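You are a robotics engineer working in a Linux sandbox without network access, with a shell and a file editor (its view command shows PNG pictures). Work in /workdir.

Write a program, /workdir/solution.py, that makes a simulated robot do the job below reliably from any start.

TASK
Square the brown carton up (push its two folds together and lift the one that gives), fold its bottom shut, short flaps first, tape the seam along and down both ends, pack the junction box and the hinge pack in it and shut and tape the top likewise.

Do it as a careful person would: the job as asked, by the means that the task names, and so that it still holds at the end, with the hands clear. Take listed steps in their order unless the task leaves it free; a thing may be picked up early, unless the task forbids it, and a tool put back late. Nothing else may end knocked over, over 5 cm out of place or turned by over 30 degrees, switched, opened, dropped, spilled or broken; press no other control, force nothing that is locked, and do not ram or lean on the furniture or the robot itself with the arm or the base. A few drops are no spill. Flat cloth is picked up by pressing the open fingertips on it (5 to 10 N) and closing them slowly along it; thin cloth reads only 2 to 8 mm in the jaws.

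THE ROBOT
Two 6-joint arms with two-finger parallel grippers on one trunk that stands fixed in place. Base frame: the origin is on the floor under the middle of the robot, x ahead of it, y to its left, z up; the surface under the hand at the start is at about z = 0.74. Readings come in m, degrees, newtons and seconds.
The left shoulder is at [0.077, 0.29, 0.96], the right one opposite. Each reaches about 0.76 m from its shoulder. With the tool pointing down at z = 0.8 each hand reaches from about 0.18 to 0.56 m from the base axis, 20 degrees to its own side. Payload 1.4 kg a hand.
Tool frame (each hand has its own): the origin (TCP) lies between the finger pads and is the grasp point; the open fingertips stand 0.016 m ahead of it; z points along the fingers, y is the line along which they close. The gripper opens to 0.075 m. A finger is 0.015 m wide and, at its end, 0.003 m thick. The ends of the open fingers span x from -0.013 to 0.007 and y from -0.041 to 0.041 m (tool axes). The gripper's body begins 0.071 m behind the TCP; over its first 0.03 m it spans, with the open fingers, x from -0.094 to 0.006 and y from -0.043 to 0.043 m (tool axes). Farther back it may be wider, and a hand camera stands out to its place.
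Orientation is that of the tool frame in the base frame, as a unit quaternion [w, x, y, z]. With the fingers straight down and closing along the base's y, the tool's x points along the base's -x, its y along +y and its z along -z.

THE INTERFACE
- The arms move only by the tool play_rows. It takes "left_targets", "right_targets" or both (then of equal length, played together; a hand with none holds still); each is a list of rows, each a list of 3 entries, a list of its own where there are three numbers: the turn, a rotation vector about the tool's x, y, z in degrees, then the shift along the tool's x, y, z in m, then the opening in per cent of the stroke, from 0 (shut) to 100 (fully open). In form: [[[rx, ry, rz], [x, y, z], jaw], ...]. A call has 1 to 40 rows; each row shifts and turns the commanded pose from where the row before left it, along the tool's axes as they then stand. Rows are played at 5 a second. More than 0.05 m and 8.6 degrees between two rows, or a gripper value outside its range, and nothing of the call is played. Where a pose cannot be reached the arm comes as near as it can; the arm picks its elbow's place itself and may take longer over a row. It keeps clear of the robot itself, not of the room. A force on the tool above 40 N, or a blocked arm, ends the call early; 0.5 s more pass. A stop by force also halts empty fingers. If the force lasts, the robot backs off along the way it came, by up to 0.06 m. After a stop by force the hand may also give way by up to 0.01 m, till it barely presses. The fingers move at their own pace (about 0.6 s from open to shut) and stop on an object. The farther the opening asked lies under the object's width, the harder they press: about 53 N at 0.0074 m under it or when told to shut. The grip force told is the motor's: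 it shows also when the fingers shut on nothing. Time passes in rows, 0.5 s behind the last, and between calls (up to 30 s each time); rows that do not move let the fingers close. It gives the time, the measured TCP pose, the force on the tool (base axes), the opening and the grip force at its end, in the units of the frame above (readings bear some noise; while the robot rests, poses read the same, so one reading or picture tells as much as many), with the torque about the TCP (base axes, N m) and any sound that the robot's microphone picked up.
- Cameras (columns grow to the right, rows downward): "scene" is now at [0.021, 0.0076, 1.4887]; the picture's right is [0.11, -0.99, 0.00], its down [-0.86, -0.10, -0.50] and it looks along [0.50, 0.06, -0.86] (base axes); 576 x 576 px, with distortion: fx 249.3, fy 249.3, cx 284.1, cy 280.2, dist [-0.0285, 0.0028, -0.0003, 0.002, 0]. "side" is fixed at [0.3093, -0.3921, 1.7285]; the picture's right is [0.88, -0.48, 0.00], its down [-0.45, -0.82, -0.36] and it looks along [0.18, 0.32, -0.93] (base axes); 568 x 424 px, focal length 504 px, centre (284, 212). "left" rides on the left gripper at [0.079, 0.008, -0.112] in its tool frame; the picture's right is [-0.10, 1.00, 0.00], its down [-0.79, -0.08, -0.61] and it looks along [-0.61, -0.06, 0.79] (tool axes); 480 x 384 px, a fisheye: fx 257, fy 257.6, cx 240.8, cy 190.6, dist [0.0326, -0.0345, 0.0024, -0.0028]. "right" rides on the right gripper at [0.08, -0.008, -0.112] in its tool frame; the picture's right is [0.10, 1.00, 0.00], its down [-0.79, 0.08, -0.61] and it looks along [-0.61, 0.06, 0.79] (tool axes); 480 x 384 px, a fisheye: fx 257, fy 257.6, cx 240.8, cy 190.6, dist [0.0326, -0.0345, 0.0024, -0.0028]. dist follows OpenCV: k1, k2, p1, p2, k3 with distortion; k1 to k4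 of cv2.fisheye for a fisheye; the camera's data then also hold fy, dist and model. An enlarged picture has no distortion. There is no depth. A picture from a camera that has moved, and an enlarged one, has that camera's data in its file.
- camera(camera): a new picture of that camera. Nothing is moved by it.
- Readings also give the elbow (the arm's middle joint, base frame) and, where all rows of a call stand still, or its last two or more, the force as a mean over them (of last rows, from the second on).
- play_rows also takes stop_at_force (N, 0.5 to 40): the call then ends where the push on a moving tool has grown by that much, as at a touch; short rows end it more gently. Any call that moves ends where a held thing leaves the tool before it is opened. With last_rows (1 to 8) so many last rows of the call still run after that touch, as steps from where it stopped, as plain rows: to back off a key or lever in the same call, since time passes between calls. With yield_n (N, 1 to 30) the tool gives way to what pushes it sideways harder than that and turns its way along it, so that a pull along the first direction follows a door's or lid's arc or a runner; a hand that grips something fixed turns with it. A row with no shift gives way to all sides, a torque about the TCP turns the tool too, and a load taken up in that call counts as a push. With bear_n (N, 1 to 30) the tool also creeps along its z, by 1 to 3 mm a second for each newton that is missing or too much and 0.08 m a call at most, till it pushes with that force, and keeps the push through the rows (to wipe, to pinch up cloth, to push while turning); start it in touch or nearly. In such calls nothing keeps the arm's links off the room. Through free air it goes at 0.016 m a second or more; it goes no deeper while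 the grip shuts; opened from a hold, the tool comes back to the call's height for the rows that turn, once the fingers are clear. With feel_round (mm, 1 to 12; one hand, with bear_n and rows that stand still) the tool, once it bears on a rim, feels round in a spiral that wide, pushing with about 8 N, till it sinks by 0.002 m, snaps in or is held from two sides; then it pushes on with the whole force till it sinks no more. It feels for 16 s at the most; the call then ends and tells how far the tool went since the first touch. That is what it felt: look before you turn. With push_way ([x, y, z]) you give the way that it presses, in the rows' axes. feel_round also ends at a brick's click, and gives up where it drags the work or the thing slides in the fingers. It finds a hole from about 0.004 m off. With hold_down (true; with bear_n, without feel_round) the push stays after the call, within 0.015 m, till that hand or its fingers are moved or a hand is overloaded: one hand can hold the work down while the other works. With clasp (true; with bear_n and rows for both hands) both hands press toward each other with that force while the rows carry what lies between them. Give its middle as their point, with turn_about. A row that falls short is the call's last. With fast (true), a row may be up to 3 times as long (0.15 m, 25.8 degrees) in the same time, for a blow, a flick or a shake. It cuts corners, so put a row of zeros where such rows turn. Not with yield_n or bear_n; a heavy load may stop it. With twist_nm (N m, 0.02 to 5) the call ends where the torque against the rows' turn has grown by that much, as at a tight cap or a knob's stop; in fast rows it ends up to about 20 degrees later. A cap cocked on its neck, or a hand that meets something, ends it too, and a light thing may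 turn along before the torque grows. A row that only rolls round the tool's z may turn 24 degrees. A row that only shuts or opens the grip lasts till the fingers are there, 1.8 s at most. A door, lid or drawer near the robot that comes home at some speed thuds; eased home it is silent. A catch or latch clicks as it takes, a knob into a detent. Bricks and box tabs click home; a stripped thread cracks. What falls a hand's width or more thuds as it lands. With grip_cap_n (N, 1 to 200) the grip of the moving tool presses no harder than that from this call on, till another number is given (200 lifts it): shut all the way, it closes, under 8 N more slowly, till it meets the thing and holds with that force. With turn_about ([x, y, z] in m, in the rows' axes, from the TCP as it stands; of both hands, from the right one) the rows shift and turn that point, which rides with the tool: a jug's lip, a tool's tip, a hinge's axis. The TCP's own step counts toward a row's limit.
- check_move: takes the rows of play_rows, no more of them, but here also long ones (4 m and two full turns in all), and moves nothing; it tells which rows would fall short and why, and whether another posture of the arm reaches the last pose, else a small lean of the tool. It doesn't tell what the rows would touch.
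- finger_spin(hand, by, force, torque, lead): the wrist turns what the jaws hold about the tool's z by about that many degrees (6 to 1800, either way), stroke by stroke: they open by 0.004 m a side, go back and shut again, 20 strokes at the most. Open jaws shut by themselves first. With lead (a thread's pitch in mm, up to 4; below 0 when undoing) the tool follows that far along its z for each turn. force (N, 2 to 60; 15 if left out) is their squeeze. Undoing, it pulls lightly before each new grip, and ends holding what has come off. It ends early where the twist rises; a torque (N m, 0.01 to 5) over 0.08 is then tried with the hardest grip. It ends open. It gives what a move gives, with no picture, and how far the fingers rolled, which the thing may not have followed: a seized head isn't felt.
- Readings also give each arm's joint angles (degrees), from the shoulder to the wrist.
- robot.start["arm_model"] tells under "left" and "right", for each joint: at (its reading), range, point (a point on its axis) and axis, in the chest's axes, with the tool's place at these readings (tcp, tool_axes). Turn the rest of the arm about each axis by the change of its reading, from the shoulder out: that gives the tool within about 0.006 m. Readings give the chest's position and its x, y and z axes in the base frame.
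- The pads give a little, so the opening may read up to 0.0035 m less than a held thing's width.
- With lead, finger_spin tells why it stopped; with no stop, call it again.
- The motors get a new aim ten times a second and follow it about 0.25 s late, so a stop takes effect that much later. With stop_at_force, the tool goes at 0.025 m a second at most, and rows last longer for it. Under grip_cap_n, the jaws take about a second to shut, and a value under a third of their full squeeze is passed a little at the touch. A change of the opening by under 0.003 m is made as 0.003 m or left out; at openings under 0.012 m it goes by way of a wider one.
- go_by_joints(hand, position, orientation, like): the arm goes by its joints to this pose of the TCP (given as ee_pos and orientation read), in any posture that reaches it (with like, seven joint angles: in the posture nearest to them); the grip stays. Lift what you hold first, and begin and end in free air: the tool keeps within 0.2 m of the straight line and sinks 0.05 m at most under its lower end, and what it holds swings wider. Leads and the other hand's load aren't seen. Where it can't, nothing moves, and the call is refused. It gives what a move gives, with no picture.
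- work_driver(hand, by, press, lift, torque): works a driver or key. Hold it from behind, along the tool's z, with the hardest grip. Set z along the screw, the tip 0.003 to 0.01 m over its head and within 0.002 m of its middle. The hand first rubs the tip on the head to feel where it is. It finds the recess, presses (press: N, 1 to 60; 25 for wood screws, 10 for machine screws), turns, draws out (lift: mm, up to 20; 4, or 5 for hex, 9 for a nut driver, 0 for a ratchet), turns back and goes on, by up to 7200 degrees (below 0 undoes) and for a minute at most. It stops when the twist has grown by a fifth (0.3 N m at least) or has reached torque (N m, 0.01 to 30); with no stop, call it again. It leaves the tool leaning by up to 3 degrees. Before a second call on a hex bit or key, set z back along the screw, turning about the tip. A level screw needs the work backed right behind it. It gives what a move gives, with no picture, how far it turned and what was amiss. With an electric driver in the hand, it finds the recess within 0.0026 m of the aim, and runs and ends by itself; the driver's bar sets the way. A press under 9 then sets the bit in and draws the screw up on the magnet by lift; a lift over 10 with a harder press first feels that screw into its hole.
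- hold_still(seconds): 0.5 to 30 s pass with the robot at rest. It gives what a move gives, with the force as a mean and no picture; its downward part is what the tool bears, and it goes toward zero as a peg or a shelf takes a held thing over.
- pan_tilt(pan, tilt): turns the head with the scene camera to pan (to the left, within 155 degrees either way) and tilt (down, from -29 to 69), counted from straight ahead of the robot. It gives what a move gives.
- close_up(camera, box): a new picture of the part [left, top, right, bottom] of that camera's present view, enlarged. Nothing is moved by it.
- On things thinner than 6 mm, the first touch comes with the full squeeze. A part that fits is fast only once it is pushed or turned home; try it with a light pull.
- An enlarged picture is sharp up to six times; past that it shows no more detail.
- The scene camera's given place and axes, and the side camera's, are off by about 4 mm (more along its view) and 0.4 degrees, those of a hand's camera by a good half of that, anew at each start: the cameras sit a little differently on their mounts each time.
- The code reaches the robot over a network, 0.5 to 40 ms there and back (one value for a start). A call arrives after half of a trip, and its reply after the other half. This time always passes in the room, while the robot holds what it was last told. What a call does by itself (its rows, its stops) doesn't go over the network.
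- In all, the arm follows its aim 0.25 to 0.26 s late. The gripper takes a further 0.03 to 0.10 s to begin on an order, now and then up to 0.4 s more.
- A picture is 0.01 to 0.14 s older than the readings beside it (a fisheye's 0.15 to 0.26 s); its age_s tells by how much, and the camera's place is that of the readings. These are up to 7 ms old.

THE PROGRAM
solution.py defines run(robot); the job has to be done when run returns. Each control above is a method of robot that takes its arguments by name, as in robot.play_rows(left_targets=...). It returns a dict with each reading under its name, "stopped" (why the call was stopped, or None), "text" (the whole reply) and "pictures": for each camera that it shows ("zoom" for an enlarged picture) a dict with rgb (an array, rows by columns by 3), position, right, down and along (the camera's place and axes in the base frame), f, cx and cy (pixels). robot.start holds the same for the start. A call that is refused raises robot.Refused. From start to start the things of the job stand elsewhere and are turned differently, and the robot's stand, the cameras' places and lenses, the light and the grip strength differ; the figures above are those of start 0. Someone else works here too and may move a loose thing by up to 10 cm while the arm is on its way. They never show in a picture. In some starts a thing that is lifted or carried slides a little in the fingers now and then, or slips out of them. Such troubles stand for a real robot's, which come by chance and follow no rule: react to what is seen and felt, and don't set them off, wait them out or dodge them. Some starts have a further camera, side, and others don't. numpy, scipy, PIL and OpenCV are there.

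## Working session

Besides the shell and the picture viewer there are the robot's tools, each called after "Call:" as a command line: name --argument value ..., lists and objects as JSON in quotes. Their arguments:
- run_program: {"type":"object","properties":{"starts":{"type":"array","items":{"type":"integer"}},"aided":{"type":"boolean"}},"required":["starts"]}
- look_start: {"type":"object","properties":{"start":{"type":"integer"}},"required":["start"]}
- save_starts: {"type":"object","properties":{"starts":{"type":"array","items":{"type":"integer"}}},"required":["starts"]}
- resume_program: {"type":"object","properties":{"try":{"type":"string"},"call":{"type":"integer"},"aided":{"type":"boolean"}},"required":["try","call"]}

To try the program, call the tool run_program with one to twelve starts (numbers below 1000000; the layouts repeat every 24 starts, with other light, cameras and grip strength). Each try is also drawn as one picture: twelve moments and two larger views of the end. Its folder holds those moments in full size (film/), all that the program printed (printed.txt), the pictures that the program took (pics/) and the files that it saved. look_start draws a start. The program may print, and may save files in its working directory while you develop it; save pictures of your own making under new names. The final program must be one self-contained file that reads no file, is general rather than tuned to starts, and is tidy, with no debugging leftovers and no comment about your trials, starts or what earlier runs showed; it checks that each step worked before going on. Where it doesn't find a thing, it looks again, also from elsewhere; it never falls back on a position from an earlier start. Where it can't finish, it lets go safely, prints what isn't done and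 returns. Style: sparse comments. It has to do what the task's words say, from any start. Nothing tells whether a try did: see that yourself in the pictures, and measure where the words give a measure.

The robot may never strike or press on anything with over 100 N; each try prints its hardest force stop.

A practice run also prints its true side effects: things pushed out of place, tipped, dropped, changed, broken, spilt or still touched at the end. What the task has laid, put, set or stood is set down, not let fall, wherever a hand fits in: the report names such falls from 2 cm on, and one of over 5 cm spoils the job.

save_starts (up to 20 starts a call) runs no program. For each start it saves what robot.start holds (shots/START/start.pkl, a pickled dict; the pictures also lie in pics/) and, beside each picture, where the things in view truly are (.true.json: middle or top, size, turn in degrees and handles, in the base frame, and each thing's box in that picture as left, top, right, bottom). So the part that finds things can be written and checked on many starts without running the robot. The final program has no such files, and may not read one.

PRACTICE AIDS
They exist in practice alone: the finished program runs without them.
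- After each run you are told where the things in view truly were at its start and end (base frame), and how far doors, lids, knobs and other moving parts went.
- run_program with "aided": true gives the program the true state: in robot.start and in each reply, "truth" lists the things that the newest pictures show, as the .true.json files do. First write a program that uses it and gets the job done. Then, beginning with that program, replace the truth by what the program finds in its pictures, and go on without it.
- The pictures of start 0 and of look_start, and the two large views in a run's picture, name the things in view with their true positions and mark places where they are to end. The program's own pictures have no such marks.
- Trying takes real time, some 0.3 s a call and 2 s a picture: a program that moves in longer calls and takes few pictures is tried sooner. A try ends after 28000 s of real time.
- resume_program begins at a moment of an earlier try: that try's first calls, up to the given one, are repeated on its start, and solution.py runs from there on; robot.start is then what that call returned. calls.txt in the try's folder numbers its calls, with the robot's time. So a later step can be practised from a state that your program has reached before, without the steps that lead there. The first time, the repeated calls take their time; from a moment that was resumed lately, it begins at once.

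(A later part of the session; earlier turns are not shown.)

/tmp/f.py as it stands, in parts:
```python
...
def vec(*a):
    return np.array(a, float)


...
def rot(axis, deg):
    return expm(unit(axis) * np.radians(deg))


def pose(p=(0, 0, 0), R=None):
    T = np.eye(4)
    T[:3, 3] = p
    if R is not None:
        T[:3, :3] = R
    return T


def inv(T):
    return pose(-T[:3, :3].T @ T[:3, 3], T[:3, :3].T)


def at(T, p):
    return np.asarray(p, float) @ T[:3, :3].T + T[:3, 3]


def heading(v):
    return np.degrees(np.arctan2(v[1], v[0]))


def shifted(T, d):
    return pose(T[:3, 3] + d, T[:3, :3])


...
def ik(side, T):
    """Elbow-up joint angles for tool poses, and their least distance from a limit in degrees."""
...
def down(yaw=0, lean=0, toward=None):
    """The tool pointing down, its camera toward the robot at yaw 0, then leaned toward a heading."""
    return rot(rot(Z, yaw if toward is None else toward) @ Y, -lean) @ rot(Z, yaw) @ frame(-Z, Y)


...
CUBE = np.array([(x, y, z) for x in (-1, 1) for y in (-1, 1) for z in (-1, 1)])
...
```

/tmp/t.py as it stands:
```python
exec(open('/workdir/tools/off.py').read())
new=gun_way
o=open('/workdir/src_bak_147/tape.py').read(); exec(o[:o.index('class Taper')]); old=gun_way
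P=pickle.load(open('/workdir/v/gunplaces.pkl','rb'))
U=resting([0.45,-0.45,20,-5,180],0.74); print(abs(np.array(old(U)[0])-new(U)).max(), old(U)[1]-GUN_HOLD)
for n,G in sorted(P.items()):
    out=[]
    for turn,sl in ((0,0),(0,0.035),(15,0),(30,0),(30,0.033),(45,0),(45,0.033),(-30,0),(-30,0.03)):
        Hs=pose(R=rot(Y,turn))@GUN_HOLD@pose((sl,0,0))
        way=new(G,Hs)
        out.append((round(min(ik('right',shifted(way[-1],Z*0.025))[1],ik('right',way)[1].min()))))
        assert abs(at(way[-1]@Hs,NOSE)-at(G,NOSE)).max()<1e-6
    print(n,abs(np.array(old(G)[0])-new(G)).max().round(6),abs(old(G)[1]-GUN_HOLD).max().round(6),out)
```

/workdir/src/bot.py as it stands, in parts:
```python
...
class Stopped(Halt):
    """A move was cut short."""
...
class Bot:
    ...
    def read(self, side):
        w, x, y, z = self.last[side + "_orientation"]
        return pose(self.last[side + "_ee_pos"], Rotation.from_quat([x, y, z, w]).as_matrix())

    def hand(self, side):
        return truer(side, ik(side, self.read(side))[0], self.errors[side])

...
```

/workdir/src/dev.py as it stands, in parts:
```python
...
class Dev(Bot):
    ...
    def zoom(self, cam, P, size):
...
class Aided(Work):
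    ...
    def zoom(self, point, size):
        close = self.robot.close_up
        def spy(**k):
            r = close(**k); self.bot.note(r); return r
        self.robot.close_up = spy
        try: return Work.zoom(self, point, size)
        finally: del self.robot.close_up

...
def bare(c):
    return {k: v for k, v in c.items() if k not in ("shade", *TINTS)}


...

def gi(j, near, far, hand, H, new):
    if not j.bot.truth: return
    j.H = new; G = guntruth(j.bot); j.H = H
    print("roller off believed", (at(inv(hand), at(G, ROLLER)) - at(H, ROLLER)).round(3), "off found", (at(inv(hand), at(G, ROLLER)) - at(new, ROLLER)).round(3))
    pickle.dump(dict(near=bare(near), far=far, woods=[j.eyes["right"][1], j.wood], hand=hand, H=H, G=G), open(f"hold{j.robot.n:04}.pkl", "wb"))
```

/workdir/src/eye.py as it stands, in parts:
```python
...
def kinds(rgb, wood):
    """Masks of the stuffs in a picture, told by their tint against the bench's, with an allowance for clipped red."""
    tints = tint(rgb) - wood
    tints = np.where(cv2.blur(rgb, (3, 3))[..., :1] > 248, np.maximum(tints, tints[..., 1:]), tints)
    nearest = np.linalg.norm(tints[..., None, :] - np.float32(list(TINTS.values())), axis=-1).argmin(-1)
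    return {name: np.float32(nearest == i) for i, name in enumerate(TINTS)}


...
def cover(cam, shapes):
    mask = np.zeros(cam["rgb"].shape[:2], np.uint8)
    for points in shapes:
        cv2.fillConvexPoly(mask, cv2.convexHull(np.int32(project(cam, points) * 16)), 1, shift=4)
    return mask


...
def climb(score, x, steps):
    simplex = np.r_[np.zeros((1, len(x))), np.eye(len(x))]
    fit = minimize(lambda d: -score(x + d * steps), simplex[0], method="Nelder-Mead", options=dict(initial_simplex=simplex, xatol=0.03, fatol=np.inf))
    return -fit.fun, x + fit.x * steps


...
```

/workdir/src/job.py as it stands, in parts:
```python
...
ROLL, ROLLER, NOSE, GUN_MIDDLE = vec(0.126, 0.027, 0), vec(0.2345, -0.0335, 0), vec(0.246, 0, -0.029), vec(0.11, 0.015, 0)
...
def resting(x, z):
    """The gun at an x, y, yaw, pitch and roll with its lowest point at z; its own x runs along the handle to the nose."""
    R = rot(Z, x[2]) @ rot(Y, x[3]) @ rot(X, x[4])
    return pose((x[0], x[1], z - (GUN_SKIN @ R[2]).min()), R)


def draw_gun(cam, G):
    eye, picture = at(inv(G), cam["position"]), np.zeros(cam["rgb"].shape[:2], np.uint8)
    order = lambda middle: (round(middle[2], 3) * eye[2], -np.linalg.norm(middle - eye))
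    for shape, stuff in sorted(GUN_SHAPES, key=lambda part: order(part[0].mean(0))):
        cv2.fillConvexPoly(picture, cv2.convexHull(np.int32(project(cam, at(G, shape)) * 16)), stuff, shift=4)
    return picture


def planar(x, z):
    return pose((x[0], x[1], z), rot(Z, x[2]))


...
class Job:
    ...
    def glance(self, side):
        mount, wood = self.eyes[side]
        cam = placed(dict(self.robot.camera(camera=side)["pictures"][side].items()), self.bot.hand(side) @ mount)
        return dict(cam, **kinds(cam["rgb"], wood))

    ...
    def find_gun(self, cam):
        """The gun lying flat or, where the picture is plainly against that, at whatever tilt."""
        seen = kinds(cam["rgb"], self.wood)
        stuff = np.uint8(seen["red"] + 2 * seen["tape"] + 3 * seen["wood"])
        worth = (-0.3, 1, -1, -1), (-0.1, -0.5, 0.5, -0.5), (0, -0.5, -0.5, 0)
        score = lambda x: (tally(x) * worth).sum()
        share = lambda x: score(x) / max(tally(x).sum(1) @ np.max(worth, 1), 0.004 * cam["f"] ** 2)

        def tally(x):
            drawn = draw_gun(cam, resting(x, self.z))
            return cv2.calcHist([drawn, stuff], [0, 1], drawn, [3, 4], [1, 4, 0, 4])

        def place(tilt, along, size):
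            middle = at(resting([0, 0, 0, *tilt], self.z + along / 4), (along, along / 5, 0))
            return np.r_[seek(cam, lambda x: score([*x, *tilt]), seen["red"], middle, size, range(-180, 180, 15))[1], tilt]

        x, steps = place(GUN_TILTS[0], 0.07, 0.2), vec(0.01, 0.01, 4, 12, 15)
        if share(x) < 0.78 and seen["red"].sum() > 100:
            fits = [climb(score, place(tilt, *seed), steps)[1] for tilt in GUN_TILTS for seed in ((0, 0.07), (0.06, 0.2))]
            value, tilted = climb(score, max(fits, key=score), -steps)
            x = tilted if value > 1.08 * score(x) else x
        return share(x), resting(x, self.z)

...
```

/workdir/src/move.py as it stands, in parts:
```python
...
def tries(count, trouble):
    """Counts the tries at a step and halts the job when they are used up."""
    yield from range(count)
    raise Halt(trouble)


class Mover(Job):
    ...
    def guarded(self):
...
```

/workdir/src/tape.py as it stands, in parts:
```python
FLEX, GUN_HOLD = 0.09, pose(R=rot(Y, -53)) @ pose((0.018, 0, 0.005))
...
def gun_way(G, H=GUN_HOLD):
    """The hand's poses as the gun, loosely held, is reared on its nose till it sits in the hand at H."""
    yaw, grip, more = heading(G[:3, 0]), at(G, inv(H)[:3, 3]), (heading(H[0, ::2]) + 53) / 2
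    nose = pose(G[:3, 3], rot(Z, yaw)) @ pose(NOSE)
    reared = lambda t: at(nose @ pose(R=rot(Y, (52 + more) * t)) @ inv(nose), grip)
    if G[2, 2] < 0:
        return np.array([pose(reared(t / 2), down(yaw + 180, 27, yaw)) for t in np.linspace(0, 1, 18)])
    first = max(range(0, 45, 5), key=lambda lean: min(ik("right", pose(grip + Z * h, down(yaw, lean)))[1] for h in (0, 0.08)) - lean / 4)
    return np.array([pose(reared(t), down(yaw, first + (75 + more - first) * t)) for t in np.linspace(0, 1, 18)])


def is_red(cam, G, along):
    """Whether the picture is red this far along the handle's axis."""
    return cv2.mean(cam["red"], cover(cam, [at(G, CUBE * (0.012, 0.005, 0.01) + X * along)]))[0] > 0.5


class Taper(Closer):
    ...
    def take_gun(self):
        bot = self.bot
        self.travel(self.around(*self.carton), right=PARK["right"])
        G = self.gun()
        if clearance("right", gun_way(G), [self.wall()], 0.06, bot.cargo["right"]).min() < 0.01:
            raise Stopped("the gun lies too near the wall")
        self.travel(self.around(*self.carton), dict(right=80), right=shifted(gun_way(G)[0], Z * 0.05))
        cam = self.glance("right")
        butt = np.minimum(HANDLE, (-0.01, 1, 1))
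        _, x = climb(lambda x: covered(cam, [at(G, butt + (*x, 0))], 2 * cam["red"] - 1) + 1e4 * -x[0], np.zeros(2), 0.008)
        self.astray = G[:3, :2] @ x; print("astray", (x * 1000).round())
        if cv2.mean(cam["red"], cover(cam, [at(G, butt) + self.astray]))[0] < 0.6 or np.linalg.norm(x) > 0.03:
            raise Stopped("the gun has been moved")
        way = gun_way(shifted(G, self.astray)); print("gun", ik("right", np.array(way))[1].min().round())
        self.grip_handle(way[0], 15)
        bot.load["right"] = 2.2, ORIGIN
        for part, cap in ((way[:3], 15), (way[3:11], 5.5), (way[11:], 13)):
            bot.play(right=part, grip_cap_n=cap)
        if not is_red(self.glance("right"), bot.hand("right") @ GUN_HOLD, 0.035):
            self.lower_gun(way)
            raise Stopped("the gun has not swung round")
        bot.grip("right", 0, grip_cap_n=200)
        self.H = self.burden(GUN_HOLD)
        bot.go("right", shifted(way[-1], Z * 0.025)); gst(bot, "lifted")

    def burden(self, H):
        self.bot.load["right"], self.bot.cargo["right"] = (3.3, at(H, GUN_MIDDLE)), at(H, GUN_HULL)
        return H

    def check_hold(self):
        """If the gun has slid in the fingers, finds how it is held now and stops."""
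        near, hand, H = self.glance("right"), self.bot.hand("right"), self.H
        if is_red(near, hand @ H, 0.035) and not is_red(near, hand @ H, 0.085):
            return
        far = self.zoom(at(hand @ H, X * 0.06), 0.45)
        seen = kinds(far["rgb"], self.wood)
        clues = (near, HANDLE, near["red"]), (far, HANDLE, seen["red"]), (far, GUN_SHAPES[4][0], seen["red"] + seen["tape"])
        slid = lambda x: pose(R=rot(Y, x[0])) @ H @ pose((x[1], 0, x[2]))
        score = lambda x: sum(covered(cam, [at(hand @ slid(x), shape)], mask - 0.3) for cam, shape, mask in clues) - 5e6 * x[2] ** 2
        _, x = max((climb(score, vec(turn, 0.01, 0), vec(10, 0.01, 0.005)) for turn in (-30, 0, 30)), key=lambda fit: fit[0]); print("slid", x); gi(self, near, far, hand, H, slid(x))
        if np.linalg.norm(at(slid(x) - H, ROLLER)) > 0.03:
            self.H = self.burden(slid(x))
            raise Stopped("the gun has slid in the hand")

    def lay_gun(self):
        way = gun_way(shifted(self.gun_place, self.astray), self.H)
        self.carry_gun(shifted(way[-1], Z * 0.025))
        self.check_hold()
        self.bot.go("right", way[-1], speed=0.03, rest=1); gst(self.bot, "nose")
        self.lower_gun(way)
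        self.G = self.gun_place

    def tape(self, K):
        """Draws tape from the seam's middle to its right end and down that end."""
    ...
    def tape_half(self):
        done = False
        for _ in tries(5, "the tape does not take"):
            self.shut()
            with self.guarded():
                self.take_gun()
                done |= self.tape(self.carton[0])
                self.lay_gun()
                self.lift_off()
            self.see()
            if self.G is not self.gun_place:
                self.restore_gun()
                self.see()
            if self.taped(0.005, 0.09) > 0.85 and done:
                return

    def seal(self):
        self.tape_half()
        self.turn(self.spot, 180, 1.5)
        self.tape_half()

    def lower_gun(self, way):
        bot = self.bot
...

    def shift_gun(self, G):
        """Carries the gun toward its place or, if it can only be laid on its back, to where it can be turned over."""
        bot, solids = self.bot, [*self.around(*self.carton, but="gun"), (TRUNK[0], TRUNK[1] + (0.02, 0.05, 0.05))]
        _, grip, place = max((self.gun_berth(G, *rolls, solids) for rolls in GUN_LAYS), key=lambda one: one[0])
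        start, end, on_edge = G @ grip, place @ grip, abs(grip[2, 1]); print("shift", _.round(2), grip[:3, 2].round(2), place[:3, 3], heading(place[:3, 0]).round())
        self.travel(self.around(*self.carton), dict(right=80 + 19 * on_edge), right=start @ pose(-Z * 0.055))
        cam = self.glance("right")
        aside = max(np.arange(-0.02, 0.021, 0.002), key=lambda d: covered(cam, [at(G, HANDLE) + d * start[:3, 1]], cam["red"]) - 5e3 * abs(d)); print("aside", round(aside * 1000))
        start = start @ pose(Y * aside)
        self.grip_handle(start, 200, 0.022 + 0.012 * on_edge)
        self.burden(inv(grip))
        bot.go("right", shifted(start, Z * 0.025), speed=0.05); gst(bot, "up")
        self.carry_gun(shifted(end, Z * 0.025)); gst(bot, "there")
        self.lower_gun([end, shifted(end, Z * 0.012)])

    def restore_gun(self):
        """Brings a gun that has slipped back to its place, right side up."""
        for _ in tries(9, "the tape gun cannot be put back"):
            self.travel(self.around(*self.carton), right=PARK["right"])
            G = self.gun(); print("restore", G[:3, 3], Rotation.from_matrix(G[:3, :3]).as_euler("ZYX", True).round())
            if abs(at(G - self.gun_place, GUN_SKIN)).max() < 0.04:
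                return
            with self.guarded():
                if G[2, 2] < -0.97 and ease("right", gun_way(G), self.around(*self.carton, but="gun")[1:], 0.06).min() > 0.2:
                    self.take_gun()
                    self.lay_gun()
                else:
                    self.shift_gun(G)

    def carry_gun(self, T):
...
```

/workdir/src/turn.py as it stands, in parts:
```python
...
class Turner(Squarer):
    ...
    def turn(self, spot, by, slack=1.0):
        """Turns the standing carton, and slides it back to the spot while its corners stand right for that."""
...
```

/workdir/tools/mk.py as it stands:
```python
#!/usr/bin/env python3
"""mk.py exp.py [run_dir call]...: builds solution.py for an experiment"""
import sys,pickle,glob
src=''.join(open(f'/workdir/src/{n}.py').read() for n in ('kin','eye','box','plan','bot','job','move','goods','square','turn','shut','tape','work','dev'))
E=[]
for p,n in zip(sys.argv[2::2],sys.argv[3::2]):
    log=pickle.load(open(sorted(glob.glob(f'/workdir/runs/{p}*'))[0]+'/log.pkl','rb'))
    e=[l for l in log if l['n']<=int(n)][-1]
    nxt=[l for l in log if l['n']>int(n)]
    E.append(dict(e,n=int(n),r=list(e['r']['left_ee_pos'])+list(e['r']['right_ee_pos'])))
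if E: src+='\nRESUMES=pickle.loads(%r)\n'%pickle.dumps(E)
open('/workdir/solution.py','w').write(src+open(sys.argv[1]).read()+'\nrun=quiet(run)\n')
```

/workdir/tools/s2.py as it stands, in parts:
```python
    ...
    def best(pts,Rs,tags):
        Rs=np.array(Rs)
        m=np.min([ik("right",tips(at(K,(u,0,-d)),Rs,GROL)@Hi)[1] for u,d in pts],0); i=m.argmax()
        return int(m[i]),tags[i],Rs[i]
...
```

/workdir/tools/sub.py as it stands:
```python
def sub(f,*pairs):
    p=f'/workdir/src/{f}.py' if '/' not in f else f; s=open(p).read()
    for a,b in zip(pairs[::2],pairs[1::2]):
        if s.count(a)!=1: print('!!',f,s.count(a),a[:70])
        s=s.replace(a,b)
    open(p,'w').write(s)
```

View /workdir/v/b.png

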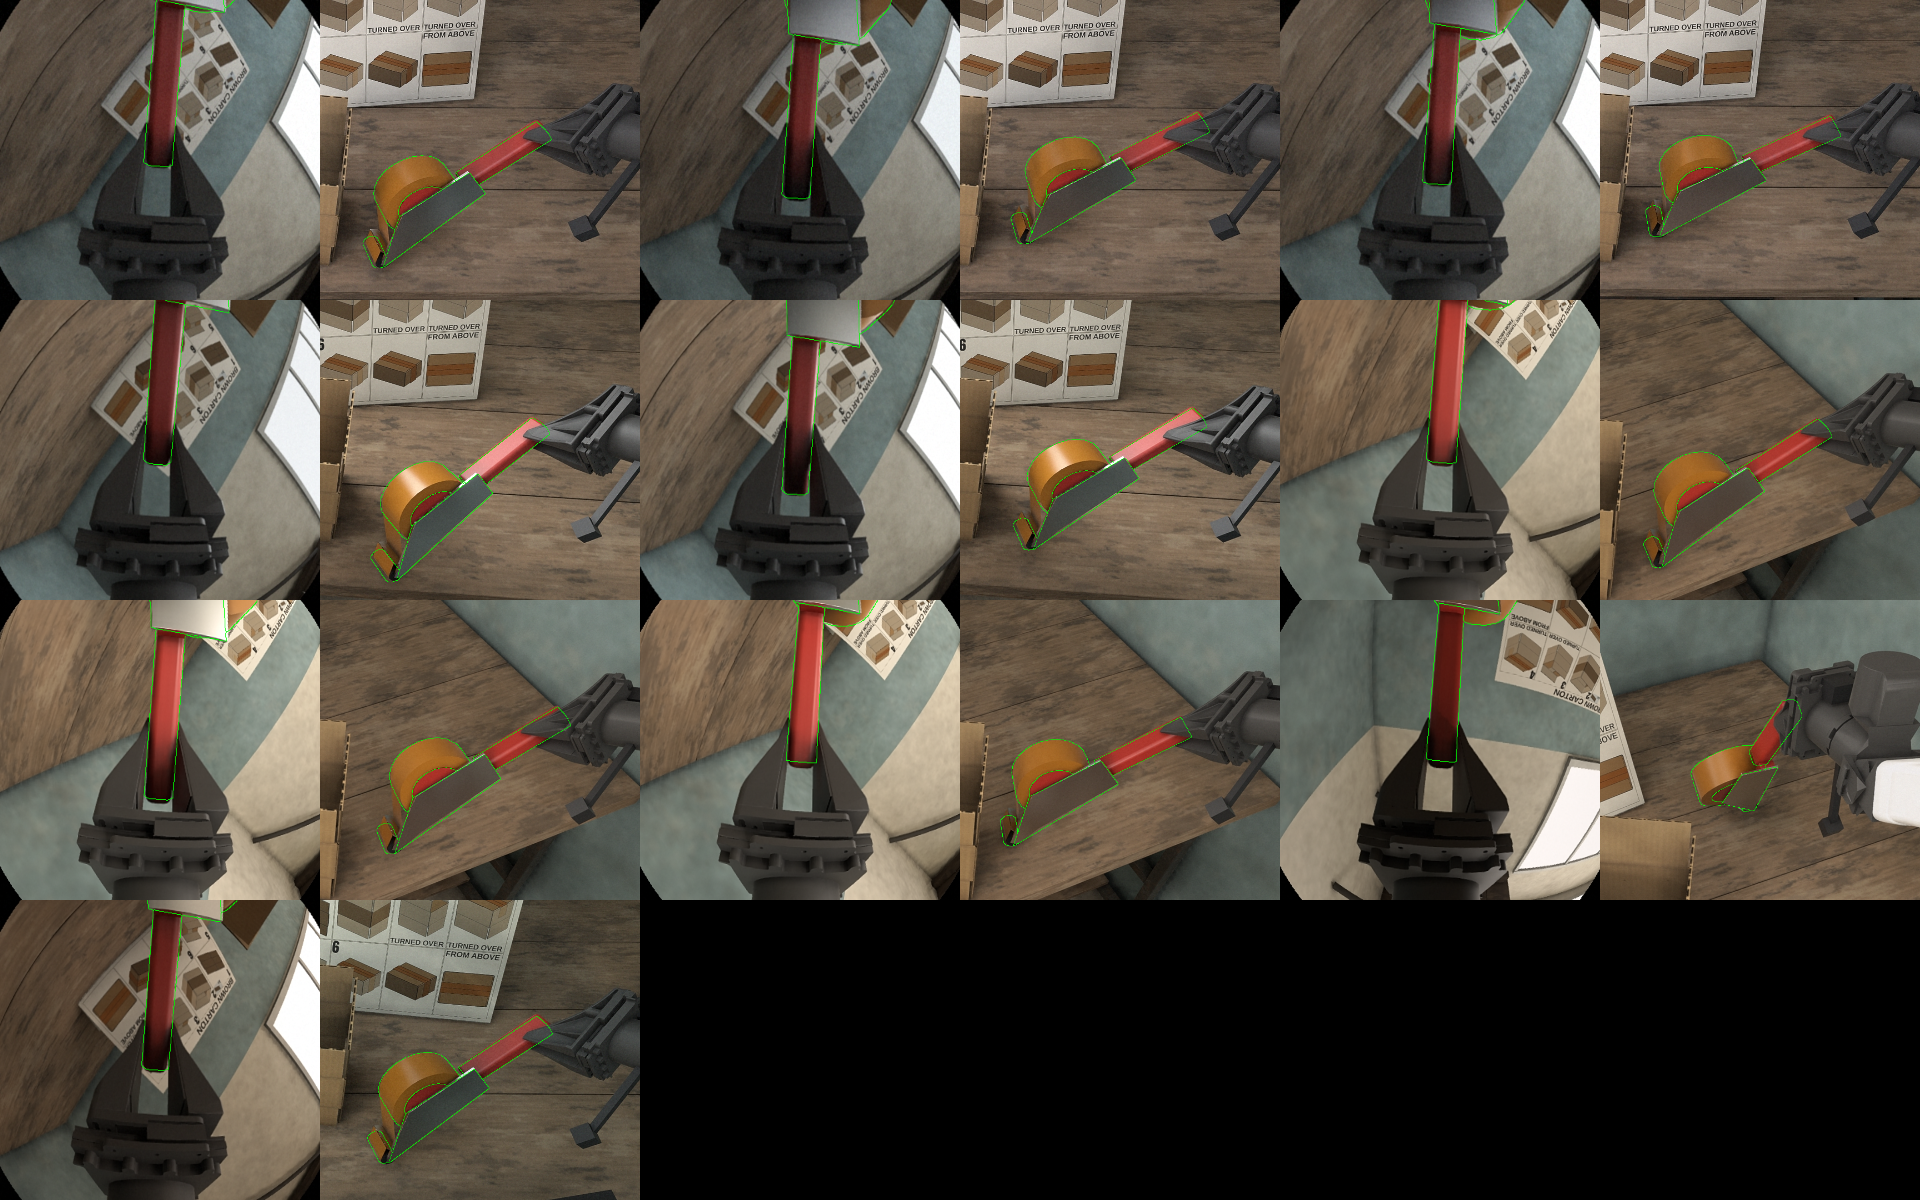

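```bash
cd /workdir && cat > /tmp/ed.py <<'EOF'
exec(open('tools/sub.py').read())
s=open('/workdir/src/job.py').read()
a=s.index('        seen = kinds(cam["rgb"], self.wood)\n        stuff = np.uint8'); b=s.index('        def place(tilt')
s=s[:a]+'''        seen = kinds(cam["rgb"], self.wood)
        match = gun_match(cam, seen)
        score, share = lambda x: match(resting(x, self.z))[0], lambda x: match(resting(x, self.z))[1]

'''+s[b:]
s=s.replace('''def planar(x, z):''','''def gun_match(cam, seen):
    """Gives how well the gun at a pose matches the stuffs seen: a score, and its share of the best."""
    stuff = np.uint8(seen["red"] + 2 * seen["tape"] + 3 * seen["wood"])
    worth = (-0.3, 1, -1, -1), (-0.1, -0.5, 0.5, -0.5), (0, -0.5, -0.5, 0)

    def match(G):
        drawn = draw_gun(cam, G)
        tally = cv2.calcHist([drawn, stuff], [0, 1], drawn, [3, 4], [1, 4, 0, 4])
        score = (tally * worth).sum()
        return score, score / max(tally.sum(1) @ np.max(worth, 1), 0.004 * cam["f"] ** 2)
    return match


def planar(x, z):''')
open('/workdir/src/job.py','w').write(s)
s=open('/workdir/src/tape.py').read()
a=s.index('    nose = pose(G[:3, 3]'); b=s.index('class Taper')
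s=s[:a]+'''    nose, pitches = pose(G[:3, 3], rot(Z, yaw)) @ pose(NOSE), np.linspace(0, 52 + more, 18)
    reared = lambda pitch: at(nose @ pose(R=rot(Y, pitch)) @ inv(nose), grip)
    if G[2, 2] < 0:
        return np.array([pose(reared(pitch / 2), down(yaw + 180, 27, yaw)) for pitch in pitches])
    first = max(range(0, 45, 5), key=lambda lean: min(ik("right", pose(grip + Z * h, down(yaw, lean)))[1] for h in (0, 0.08)) - lean / 4)
    return np.array([pose(reared(pitch), down(yaw, np.interp(pitch, (0, 52 - abs(more)), (first, 75 + more)))) for pitch in pitches])


'''+s[b:]
a=s.index('        near, hand, H = self.glance'); b=s.index('    def lay_gun')
s=s[:a]+'''        hand, steps = self.bot.hand("right"), vec(12, 0.018, 0.018)
        cam = self.zoom(at(hand @ self.H, X * 0.06), 0.45)
        match = gun_match(cam, kinds(cam["rgb"], self.wood))
        slid = lambda x: pose(R=rot(Y, x[0])) @ self.H @ pose((x[1], 0, x[2]))
        score = lambda x: match(hand @ slid(x))[0] - 1e7 * x[2] ** 2
        _, x = max((climb(score, vec(turn, 0, 0), steps / 2) for turn in (-30, 0, 30)), key=lambda fit: fit[0]); print("slid", (x * (1, 1000, 1000)).round(), round(match(hand @ slid(x))[1], 2)); gi(self, cam, hand, self.H, slid(x))
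        if match(hand @ slid(x))[1] > 0.5 and abs(x / steps).max() > 1:
            self.H = self.burden(slid(x))
            raise Stopped("the gun has slid in the hand")

'''+s[b:]
open('/workdir/src/tape.py','w').write(s)
sub('/workdir/src/tape.py',
'''        if not is_red(self.glance("right"), bot.hand("right") @ GUN_HOLD, 0.035):
''','''        cam = self.glance("right")
        if cv2.mean(cam["red"], cover(cam, [at(bot.hand("right") @ GUN_HOLD, CUBE * (0.012, 0.005, 0.01) + X * 0.035)]))[0] < 0.5:
''',
'''        self.turn(self.spot, 180, 1.5)
        self.tape_half()
''','''        self.turn(self.spot, 180, 1.5)
        self.tape_half()
        self.restore_gun()
''',
'def shift_gun(self, G):','def shift_gun(self, G, back):',
'''        start, end, on_edge = G @ grip''','''        grip = shifted(grip, -X * back)
        start, end, on_edge = G @ grip''',
'''        for _ in tries(9, "the tape gun cannot be put back"):
''','''        missed = 0
        for _ in tries(12, "the tape gun cannot be put back"):
''',
'''            with self.guarded():
                if G[2, 2] < -0.97''','''            back, missed = 0.012 * (missed % 3), missed + 1
            with self.guarded():
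                if G[2, 2] < -0.97''',
'''                    self.shift_gun(G)
''','''                    self.shift_gun(G, back)
                missed = 0
''')
s=open('/workdir/src/dev.py').read()
s=s.replace('def gi(j, near, far,','def gi(j, far,').replace('near=bare(near), far=far, woods=[j.eyes["right"][1], j.wood]','far=far, wood=j.wood')
open('/workdir/src/dev.py','w').write(s)
EOF
python3 /tmp/ed.py; sed -i 's/^new=gun_way/new=gun_way/' /tmp/t.py; python3 /tmp/t.py | tail -24;  python3 tools/mk.py exp/e77.py
```

```text
0 0.0 0.0 [38, 37, 23, 2, 5, -33, -36, 36, 34]
1 0.0 0.0 [12, 16, 6, -3, -1, -14, -13, 17, 24]
2 0.0 0.0 [32, 29, 21, -6, 1, -39, -48, 35, 34]
3 0.0 0.0 [56, 53, 35, 13, 15, -14, -16, 56, 51]
4 0.0 0.0 [49, 47, 34, 10, 14, -20, -21, 48, 44]
5 0.0 0.0 [37, 36, 16, -5, -1, -28, -30, 36, 34]
6 0.0 0.0 [37, 40, 24, 6, 6, -12, -16, 37, 36]
7 0.0 0.0 [37, 33, 22, 9, 0, -8, -13, 37, 34]
8 0.0 0.0 [53, 51, 39, 15, 18, -14, -15, 56, 54]
9 0.0 0.0 [49, 47, 37, 12, 14, -17, -19, 52, 50]
10 0.0 0.0 [55, 52, 36, 12, 15, -15, -16, 55, 52]
11 0.0 0.0 [30, 27, 14, -12, -1, -34, -37, 29, 27]
12 0.0 0.0 [48, 44, 35, 10, 10, -19, -21, 49, 44]
13 0.0 0.0 [47, 45, 32, 8, 12, -22, -24, 46, 43]
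14 0.0 0.0 [37, 35, 31, 17, 20, -16, -18, 42, 40]
15 0.0 0.0 [37, 36, 22, -3, 7, -35, -37, 35, 33]
16 0.0 0.0 [42, 40, 37, 26, 22, -1, -3, 46, 44]
17 0.0 0.0 [28, 25, 21, 14, 11, -24, -32, 35, 33]
18 0.0 0.0 [24, 13, 16, -5, 6, -77, -109, 24, 16]
19 0.0 0.0 [25, 23, 17, 11, 7, -38, -53, 33, 32]
20 0.0 0.0 [37, 41, 20, -1, 4, -27, -28, 36, 36]
21 0.0 0.0 [36, 35, 18, -5, 3, -37, -40, 34, 31]
22 0.0 0.0 [34, 35, 23, -3, 7, -40, -42, 35, 35]
23 0.0 0.0 [19, 17, 10, -5, 1, -61, -115, 27, 26]
```

```bash
cd /workdir && cat > /tmp/ed.py <<'EOF'
s=open('/workdir/src/tape.py').read()
a=s.index('    yaw, grip, more ='); b=s.index('class Taper')
s=s[:a]+'''    yaw, grip = heading(G[:3, 0]), at(G, inv(H)[:3, 3])
    nose = pose(G[:3, 3], rot(Z, yaw)) @ pose(NOSE)
    reared = lambda pitch: at(nose @ pose(R=rot(Y, pitch)) @ inv(nose), grip)
    if G[2, 2] < 0:
        return np.array([pose(reared(pitch), down(yaw + 180, 27, yaw)) for pitch in np.linspace(0, 26, 18)])
    first = max(range(0, 45, 5), key=lambda lean: min(ik("right", pose(grip + Z * h, down(yaw, lean)))[1] for h in (0, 0.08)) - lean / 4)
    swings = np.linspace(first, 180 + heading(H[0, ::2]), 18)
    pitches = np.interp(swings, (first, 127, 187), (0, 52, 92))
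    return np.array([pose(reared(pitch), down(yaw, swing - pitch)) for swing, pitch in zip(swings, pitches)])


'''+s[b:]
open('/workdir/src/tape.py','w').write(s)
EOF
python3 /tmp/ed.py; python3 /tmp/t.py | tail -28;  python3 tools/mk.py exp/e77.py
```

```text
2.220446049250313e-16 [[ 0.0673  0.      0.0555  0.0015]
 [-0.      0.      0.      0.    ]
 [-0.0555  0.      0.0673 -0.0007]
 [ 0.      0.      0.      0.    ]]
0 0.0 0.0 [38, 37, 38, 38, 37, 38, 37, 39, 38]
1 0.0 0.0 [12, 16, -2, -18, -18, -35, -36, 27, 35]
2 0.0 0.0 [32, 29, 32, 32, 30, 32, 30, 36, 34]
3 0.0 0.0 [56, 53, 55, 53, 53, 38, 35, 56, 51]
4 0.0 0.0 [49, 47, 49, 49, 47, 47, 47, 49, 45]
5 0.0 0.0 [37, 36, 38, 37, 35, 38, 38, 37, 35]
6 0.0 0.0 [37, 40, 38, 37, 40, 38, 39, 37, 36]
7 0.0 0.0 [37, 33, 37, 36, 34, 28, 26, 37, 34]
8 0.0 0.0 [53, 51, 53, 53, 52, 47, 43, 55, 53]
9 0.0 0.0 [49, 47, 49, 49, 48, 45, 48, 51, 50]
10 0.0 0.0 [55, 52, 55, 52, 53, 45, 42, 55, 53]
11 0.0 0.0 [30, 27, 30, 32, 27, 32, 29, 30, 28]
12 0.0 0.0 [48, 44, 48, 48, 45, 44, 45, 48, 45]
13 0.0 0.0 [47, 45, 47, 47, 45, 45, 45, 47, 46]
14 0.0 0.0 [37, 35, 37, 37, 35, 37, 35, 40, 38]
15 0.0 0.0 [37, 36, 37, 37, 36, 37, 36, 37, 37]
16 0.0 0.0 [42, 40, 40, 29, 27, 16, 13, 44, 43]
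17 0.0 0.0 [28, 25, 28, 28, 26, 28, 26, 33, 31]
18 0.0 0.0 [24, 13, 23, 23, 14, 24, 14, 25, 16]
19 0.0 0.0 [25, 23, 25, 25, 23, 25, 23, 32, 31]
20 0.0 0.0 [37, 41, 37, 37, 40, 38, 42, 37, 36]
21 0.0 0.0 [36, 35, 36, 36, 35, 36, 35, 36, 35]
22 0.0 0.0 [34, 35, 34, 35, 36, 35, 36, 38, 37]
23 0.0 0.0 [19, 17, 19, 19, 17, 19, 17, 27, 27]
```

Call:
run_program --starts '[203,194,186,191]' --aided true

```text
start 203: the program ran to its end; ended at 485 s after 282 calls; force stops 1, the hardest at 40 N; side effects: none; picture: runs/154_start203/film.png
truly, at the start (base frame, m): brown carton middle [0.356, -0.25, 0.738], turned -115.0 degrees; junction box middle [0.441, 0.071, 0.757], turned -9.0 degrees; brown carton inside top [0.32, -0.233, 0.81], turned -115.0 degrees; hinge pack middle [0.548, 0.014, 0.753], turned 42.0 degrees; brown carton left wall middle [0.369, -0.223, 0.744], turned to 2.0 degrees (shut 90.0, open 0.0); brown carton back wall middle [0.297, -0.377, 0.747], turned to 178.0 degrees (shut 90.0, open 0.0); brown carton front bottom flap middle [0.283, -0.216, 0.738], turned to 0.0 degrees (shut 90.0, open 0.0); brown carton left bottom flap middle [0.299, -0.19, 0.744], turned to 0.0 degrees (shut 90.0, open 0.0); brown carton front top flap middle [0.43, -0.285, 0.738], turned to 0.0 degrees (shut 90.0, open 0.0); brown carton left top flap middle [0.439, -0.256, 0.744], turned to 0.0 degrees (shut 90.0, open 0.0); brown carton back bottom flap middle [0.223, -0.342, 0.747], turned to 0.0 degrees (shut 90.0, open 0.0); brown carton back top flap middle [0.37, -0.411, 0.747], turned to 0.0 degrees (shut 90.0, open 0.0); red tape gun middle [0.371, -0.604, 0.765], turned -24.0 degrees; leaflet middle [0.698, -0.281, 0.869],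 turned -107.0 degrees
truly, at the end (base frame, m): junction box middle [0.477, 0.269, 0.757], turned -3.0 degrees; brown carton inside top [0.475, -0.039, 0.892], turned -106.0 degrees; hinge pack middle [0.585, 0.179, 0.753], turned -13.0 degrees; brown carton left bottom flap middle [0.503, 0.06, 0.93], turned to 0.3 degrees (shut 90.0, open 0.0); brown carton front bottom flap middle [0.406, -0.019, 0.934], turned to 0.7 degrees (shut 90.0, open 0.0); brown carton left wall middle [0.503, 0.06, 0.853], turned to 90.5 degrees (shut 90.0, open 0.0); brown carton left top flap middle [0.503, 0.061, 0.775], turned to -1.2 degrees (shut 90.0, open 0.0); brown carton back bottom flap middle [0.549, -0.059, 0.934], turned to -8.5 degrees (shut 90.0, open 0.0); brown carton front top flap middle [0.407, -0.019, 0.771], turned to 2.0 degrees (shut 90.0, open 0.0); brown carton back wall middle [0.544, -0.057, 0.853], turned to 89.5 degrees (shut 90.0, open 0.0); red tape gun middle [0.375, -0.599, 0.765], turned -25.0 degrees; brown carton back top flap middle [0.545, -0.057, 0.771], turned to -0.9 degrees (shut 90.0, open 0.0)
truly, parts that move: brown carton left wall turns from 90 (shut) to 0 (open) degrees: 2 at the start, 2 to 135 on the way, 90.5 at the end; brown carton back wall turns from 90 (shut) to 0 (open) degrees: 178 at the start, 45 to 178 on the way, 89.5 at the end; brown carton front bottom flap turns from 90 (shut) to 0 (open) degrees: 0 at the start, 0 to 0.8 on the way, 0.7 at the end; brown carton left bottom flap turns from 90 (shut) to 0 (open) degrees: 0 at the start, 0 to 0.4 on the way, 0.3 at the end; brown carton front top flap turns from 90 (shut) to 0 (open) degrees: 0 at the start, 0 to 4.3 on the way, 2 at the end; brown carton left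 top flap turns from 90 (shut) to 0 (open) degrees: 0 at the start, -3.5 to 0 on the way, -1.2 at the end; brown carton back bottom flap turns from 90 (shut) to 0 (open) degrees: 0 at the start, -27.3 to 0 on the way, -8.5 at the end; brown carton back top flap turns from 90 (shut) to 0 (open) degrees: 0 at the start, -3.6 to 0.6 on the way, -0.9 at the end

start 194: the program ran to its end; ended at 391 s after 220 calls; force stops 0; side effects: none; picture: runs/154_start194/film.png
truly, at the start (base frame, m): brown carton middle [0.451, -0.108, 0.741], turned -91.0 degrees; junction box middle [0.464, 0.092, 0.76], turned -3.0 degrees; brown carton inside top [0.411, -0.108, 0.813], turned -91.0 degrees; hinge pack middle [0.573, 0.054, 0.756], turned 57.0 degrees; brown carton back bottom flap middle [0.368, -0.247, 0.75], turned to 0.0 degrees (shut 90.0, open 0.0); brown carton back wall middle [0.449, -0.248, 0.75], turned to 178.0 degrees (shut 90.0, open 0.0); brown carton front bottom flap middle [0.37, -0.107, 0.741], turned to 0.0 degrees (shut 90.0, open 0.0); brown carton left bottom flap middle [0.374, -0.077, 0.747], turned to 0.0 degrees (shut 90.0, open 0.0); brown carton left wall middle [0.451, -0.078, 0.747], turned to 2.0 degrees (shut 90.0, open 0.0); brown carton back top flap middle [0.53, -0.249, 0.75], turned to 0.0 degrees (shut 90.0, open 0.0); brown carton front top flap middle [0.532, -0.109, 0.741], turned to 0.0 degrees (shut 90.0, open 0.0); brown carton left top flap middle [0.529, -0.079, 0.747], turned to 0.0 degrees (shut 90.0, open 0.0); red tape gun middle [0.415, -0.498, 0.768], turned 11.0 degrees; leaflet middle [0.757, -0.242, 0.872], turned -103.0 degrees
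truly, at the end (base frame, m): brown carton middle [0.399, -0.019, 0.856], turned -107.0 degrees; junction box middle [0.51, 0.297, 0.76], turned -2.0 degrees; brown carton inside top [0.468, -0.04, 0.895], turned -107.0 degrees; hinge pack middle [0.573, 0.189, 0.756], turned -12.0 degrees; brown carton left bottom flap middle [0.498, 0.057, 0.933], turned to 0.3 degrees (shut 90.0, open 0.0); brown carton front bottom flap middle [0.4, -0.019, 0.937], turned to 0.6 degrees (shut 90.0, open 0.0); brown carton left wall middle [0.498, 0.057, 0.856], turned to 89.8 degrees (shut 90.0, open 0.0); brown carton left top flap middle [0.498, 0.058, 0.778], turned to -1.2 degrees (shut 90.0, open 0.0); brown carton back bottom flap middle [0.543, -0.064, 0.936], turned to -11.6 degrees (shut 90.0, open 0.0); brown carton front top flap middle [0.4, -0.019, 0.775], turned to 1.9 degrees (shut 90.0, open 0.0); brown carton back wall middle [0.536, -0.061, 0.856], turned to 90.2 degrees (shut 90.0, open 0.0); red tape gun middle [0.431, -0.507, 0.768], turned 11.0 degrees; brown carton back top flap middle [0.537, -0.062, 0.775], turned to -1.0 degrees (shut 90.0, open 0.0)
truly, parts that move: brown carton back bottom flap turns from 90 (shut) to 0 (open) degrees: 0 at the start, -35.1 to 0 on the way, -11.6 at the end; brown carton back wall turns from 90 (shut) to 0 (open) degrees: 178 at the start, 45 to 178 on the way, 90.2 at the end; brown carton front bottom flap turns from 90 (shut) to 0 (open) degrees: 0 at the start, 0 to 0.6 on the way, 0.6 at the end; brown carton left bottom flap turns from 90 (shut) to 0 (open) degrees: 0 at the start, 0 to 0.4 on the way, 0.3 at the end; brown carton left wall turns from 90 (shut) to 0 (open) degrees: 2 at the start, 2 to 135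 on the way, 89.8 at the end; brown carton back top flap turns from 90 (shut) to 0 (open) degrees: 0 at the start, -3.4 to 0.6 on the way, -1 at the end; brown carton front top flap turns from 90 (shut) to 0 (open) degrees: 0 at the start, 0 to 5.6 on the way, 1.9 at the end; brown carton left top flap turns from 90 (shut) to 0 (open) degrees: 0 at the start, -3.2 to 0 on the way, -1.2 at the end

start 186: the program ran to its end; ended at 378 s after 214 calls; force stops 0; side effects: none; picture: runs/154_start186/film.png
truly, at the start (base frame, m): brown carton middle [0.486, -0.175, 0.737], turned -71.0 degrees; junction box middle [0.468, 0.012, 0.756], turned 3.0 degrees; brown carton inside top [0.449, -0.188, 0.808], turned -71.0 degrees; hinge pack middle [0.617, 0.016, 0.752], turned 113.0 degrees; brown carton back bottom flap middle [0.454, -0.333, 0.746], turned to 0.0 degrees (shut 90.0, open 0.0); brown carton front bottom flap middle [0.409, -0.201, 0.737], turned to 0.0 degrees (shut 90.0, open 0.0); brown carton left bottom flap middle [0.403, -0.171, 0.743], turned to 0.0 degrees (shut 90.0, open 0.0); brown carton back wall middle [0.531, -0.307, 0.746], turned to 178.0 degrees (shut 90.0, open 0.0); brown carton left wall middle [0.476, -0.146, 0.743], turned to 2.0 degrees (shut 90.0, open 0.0); brown carton back top flap middle [0.608, -0.281, 0.746], turned to 0.0 degrees (shut 90.0, open 0.0); red tape gun middle [0.453, -0.563, 0.764], turned 1.0 degrees; brown carton front top flap middle [0.563, -0.148, 0.737], turned to 0.0 degrees (shut 90.0, open 0.0); brown carton left top flap middle [0.55, -0.121, 0.743], turned to 0.0 degrees (shut 90.0, open 0.0); leaflet middle [0.794, -0.279, 0.868], turned -95.0 degrees
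truly, at the end (base frame, m): brown carton middle [0.398, -0.035, 0.851], turned -106.0 degrees; junction box middle [0.513, 0.271, 0.756], turned -1.0 degrees; brown carton inside top [0.467, -0.055, 0.891], turned -106.0 degrees; hinge pack middle [0.596, 0.171, 0.752], turned 167.0 degrees; brown carton left bottom flap middle [0.495, 0.043, 0.929], turned to 0.4 degrees (shut 90.0, open 0.0); brown carton front bottom flap middle [0.398, -0.035, 0.933], turned to 0.5 degrees (shut 90.0, open 0.0); brown carton left wall middle [0.495, 0.043, 0.851], turned to 89.6 degrees (shut 90.0, open 0.0); brown carton left top flap middle [0.495, 0.043, 0.774], turned to -0.3 degrees (shut 90.0, open 0.0); brown carton back bottom flap middle [0.541, -0.077, 0.932], turned to -8.0 degrees (shut 90.0, open 0.0); brown carton front top flap middle [0.399, -0.035, 0.77], turned to 1.4 degrees (shut 90.0, open 0.0); brown carton back wall middle [0.536, -0.075, 0.851], turned to 90.4 degrees (shut 90.0, open 0.0); brown carton back top flap middle [0.536, -0.075, 0.77], turned to -0.6 degrees (shut 90.0, open 0.0)
truly, parts that move: brown carton back bottom flap turns from 90 (shut) to 0 (open) degrees: 0 at the start, -24.2 to 0 on the way, -8 at the end; brown carton front bottom flap turns from 90 (shut) to 0 (open) degrees: 0 at the start, 0 to 0.5 on the way, 0.5 at the end; brown carton left bottom flap turns from 90 (shut) to 0 (open) degrees: 0 at the start, 0 to 0.4 on the way, 0.4 at the end; brown carton back wall turns from 90 (shut) to 0 (open) degrees: 178 at the start, 45 to 178 on the way, 90.4 at the end; brown carton left wall turns from 90 (shut) to 0 (open) degrees: 2 at the start, 2 to 135 on the way, 89.6 at the end; brown carton back top flap turns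 from 90 (shut) to 0 (open) degrees: 0 at the start, -4.1 to 0.6 on the way, -0.6 at the end; brown carton front top flap turns from 90 (shut) to 0 (open) degrees: 0 at the start, 0 to 4.7 on the way, 1.4 at the end; brown carton left top flap turns from 90 (shut) to 0 (open) degrees: 0 at the start, -4 to 0 on the way, -0.3 at the end

start 191: the program ran to its end; ended at 341 s after 177 calls; force stops 1, the hardest at 77 N; side effects: none; picture: runs/154_start191/film.png
truly, at the start (base frame, m): brown carton middle [0.444, -0.166, 0.733], turned -75.0 degrees; junction box middle [0.509, 0.003, 0.752], turned -160.0 degrees; brown carton inside top [0.405, -0.176, 0.804], turned -75.0 degrees; hinge pack middle [0.618, -0.035, 0.748], turned -118.0 degrees; brown carton left bottom flap middle [0.361, -0.157, 0.739], turned to 0.0 degrees (shut 90.0, open 0.0); brown carton front bottom flap middle [0.365, -0.187, 0.733], turned to 0.0 degrees (shut 90.0, open 0.0); brown carton left wall middle [0.436, -0.137, 0.739], turned to 2.0 degrees (shut 90.0, open 0.0); brown carton back bottom flap middle [0.401, -0.322, 0.742], turned to 0.0 degrees (shut 90.0, open 0.0); brown carton back wall middle [0.479, -0.301, 0.742], turned to 178.0 degrees (shut 90.0, open 0.0); brown carton left top flap middle [0.511, -0.117, 0.739], turned to 0.0 degrees (shut 90.0, open 0.0); brown carton front top flap middle [0.522, -0.145, 0.733], turned to 0.0 degrees (shut 90.0, open 0.0); brown carton back top flap middle [0.558, -0.281, 0.742], turned to 0.0 degrees (shut 90.0, open 0.0)
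truly, at the end (base frame, m): brown carton middle [0.404, -0.033, 0.847], turned -108.0 degrees; junction box middle [0.605, 0.192, 0.752], turned 169.0 degrees; brown carton inside top [0.472, -0.055, 0.887], turned -108.0 degrees; hinge pack middle [0.472, 0.28, 0.748], turned 177.0 degrees; brown carton right bottom flap middle [0.44, -0.152, 0.925], turned to -0.1 degrees (shut 90.0, open 0.0); brown carton left bottom flap middle [0.504, 0.041, 0.925], turned to 0.5 degrees (shut 90.0, open 0.0); brown carton right wall middle [0.441, -0.152, 0.847], turned to 89.3 degrees (shut 90.0, open 0.0); brown carton front bottom flap middle [0.404, -0.033, 0.929], turned to 0.4 degrees (shut 90.0, open 0.0); brown carton left wall middle [0.504, 0.041, 0.847], turned to 89.3 degrees (shut 90.0, open 0.0); brown carton back bottom flap middle [0.546, -0.081, 0.928], turned to -9.5 degrees (shut 90.0, open 0.0); brown carton right top flap middle [0.441, -0.152, 0.77], turned to 1.0 degrees (shut 90.0, open 0.0); brown carton left top flap middle [0.504, 0.042, 0.77], turned to -1.1 degrees (shut 90.0, open 0.0); brown carton back wall middle [0.54, -0.079, 0.847], turned to 90.7 degrees (shut 90.0, open 0.0); brown carton front top flap middle [0.405, -0.033, 0.766], turned to 1.9 degrees (shut 90.0, open 0.0); brown carton back top flap middle [0.541, -0.079, 0.766], turned to -0.9 degrees (shut 90.0, open 0.0)
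truly, parts that move: brown carton left bottom flap turns from 90 (shut) to 0 (open) degrees: 0 at the start, 0 to 0.5 on the way, 0.5 at the end; brown carton front bottom flap turns from 90 (shut) to 0 (open) degrees: 0 at the start, 0 to 0.4 on the way, 0.4 at the end; brown carton left wall turns from 90 (shut) to 0 (open) degrees: 2 at the start, 2 to 135 on the way, 89.3 at the end; brown carton back bottom flap turns from 90 (shut) to 0 (open) degrees: 0 at the start, -28.6 to 0 on the way, -9.5 at the end; brown carton back wall turns from 90 (shut) to 0 (open) degrees: 178 at the start, 45 to 178 on the way, 90.7 at the end; brown carton left top flap turns from 90 (shut) to 0 (open) degrees: 0 at the start, -3 to 0 on the way, -1.1 at the end; brown carton front top flap turns from 90 (shut) to 0 (open) degrees: 0 at the start, 0 to 4.1 on the way, 1.9 at the end; brown carton back top flap turns from 90 (shut) to 0 (open) degrees: 0 at the start, -3.1 to 0.6 on the way, -0.9 at the end
```

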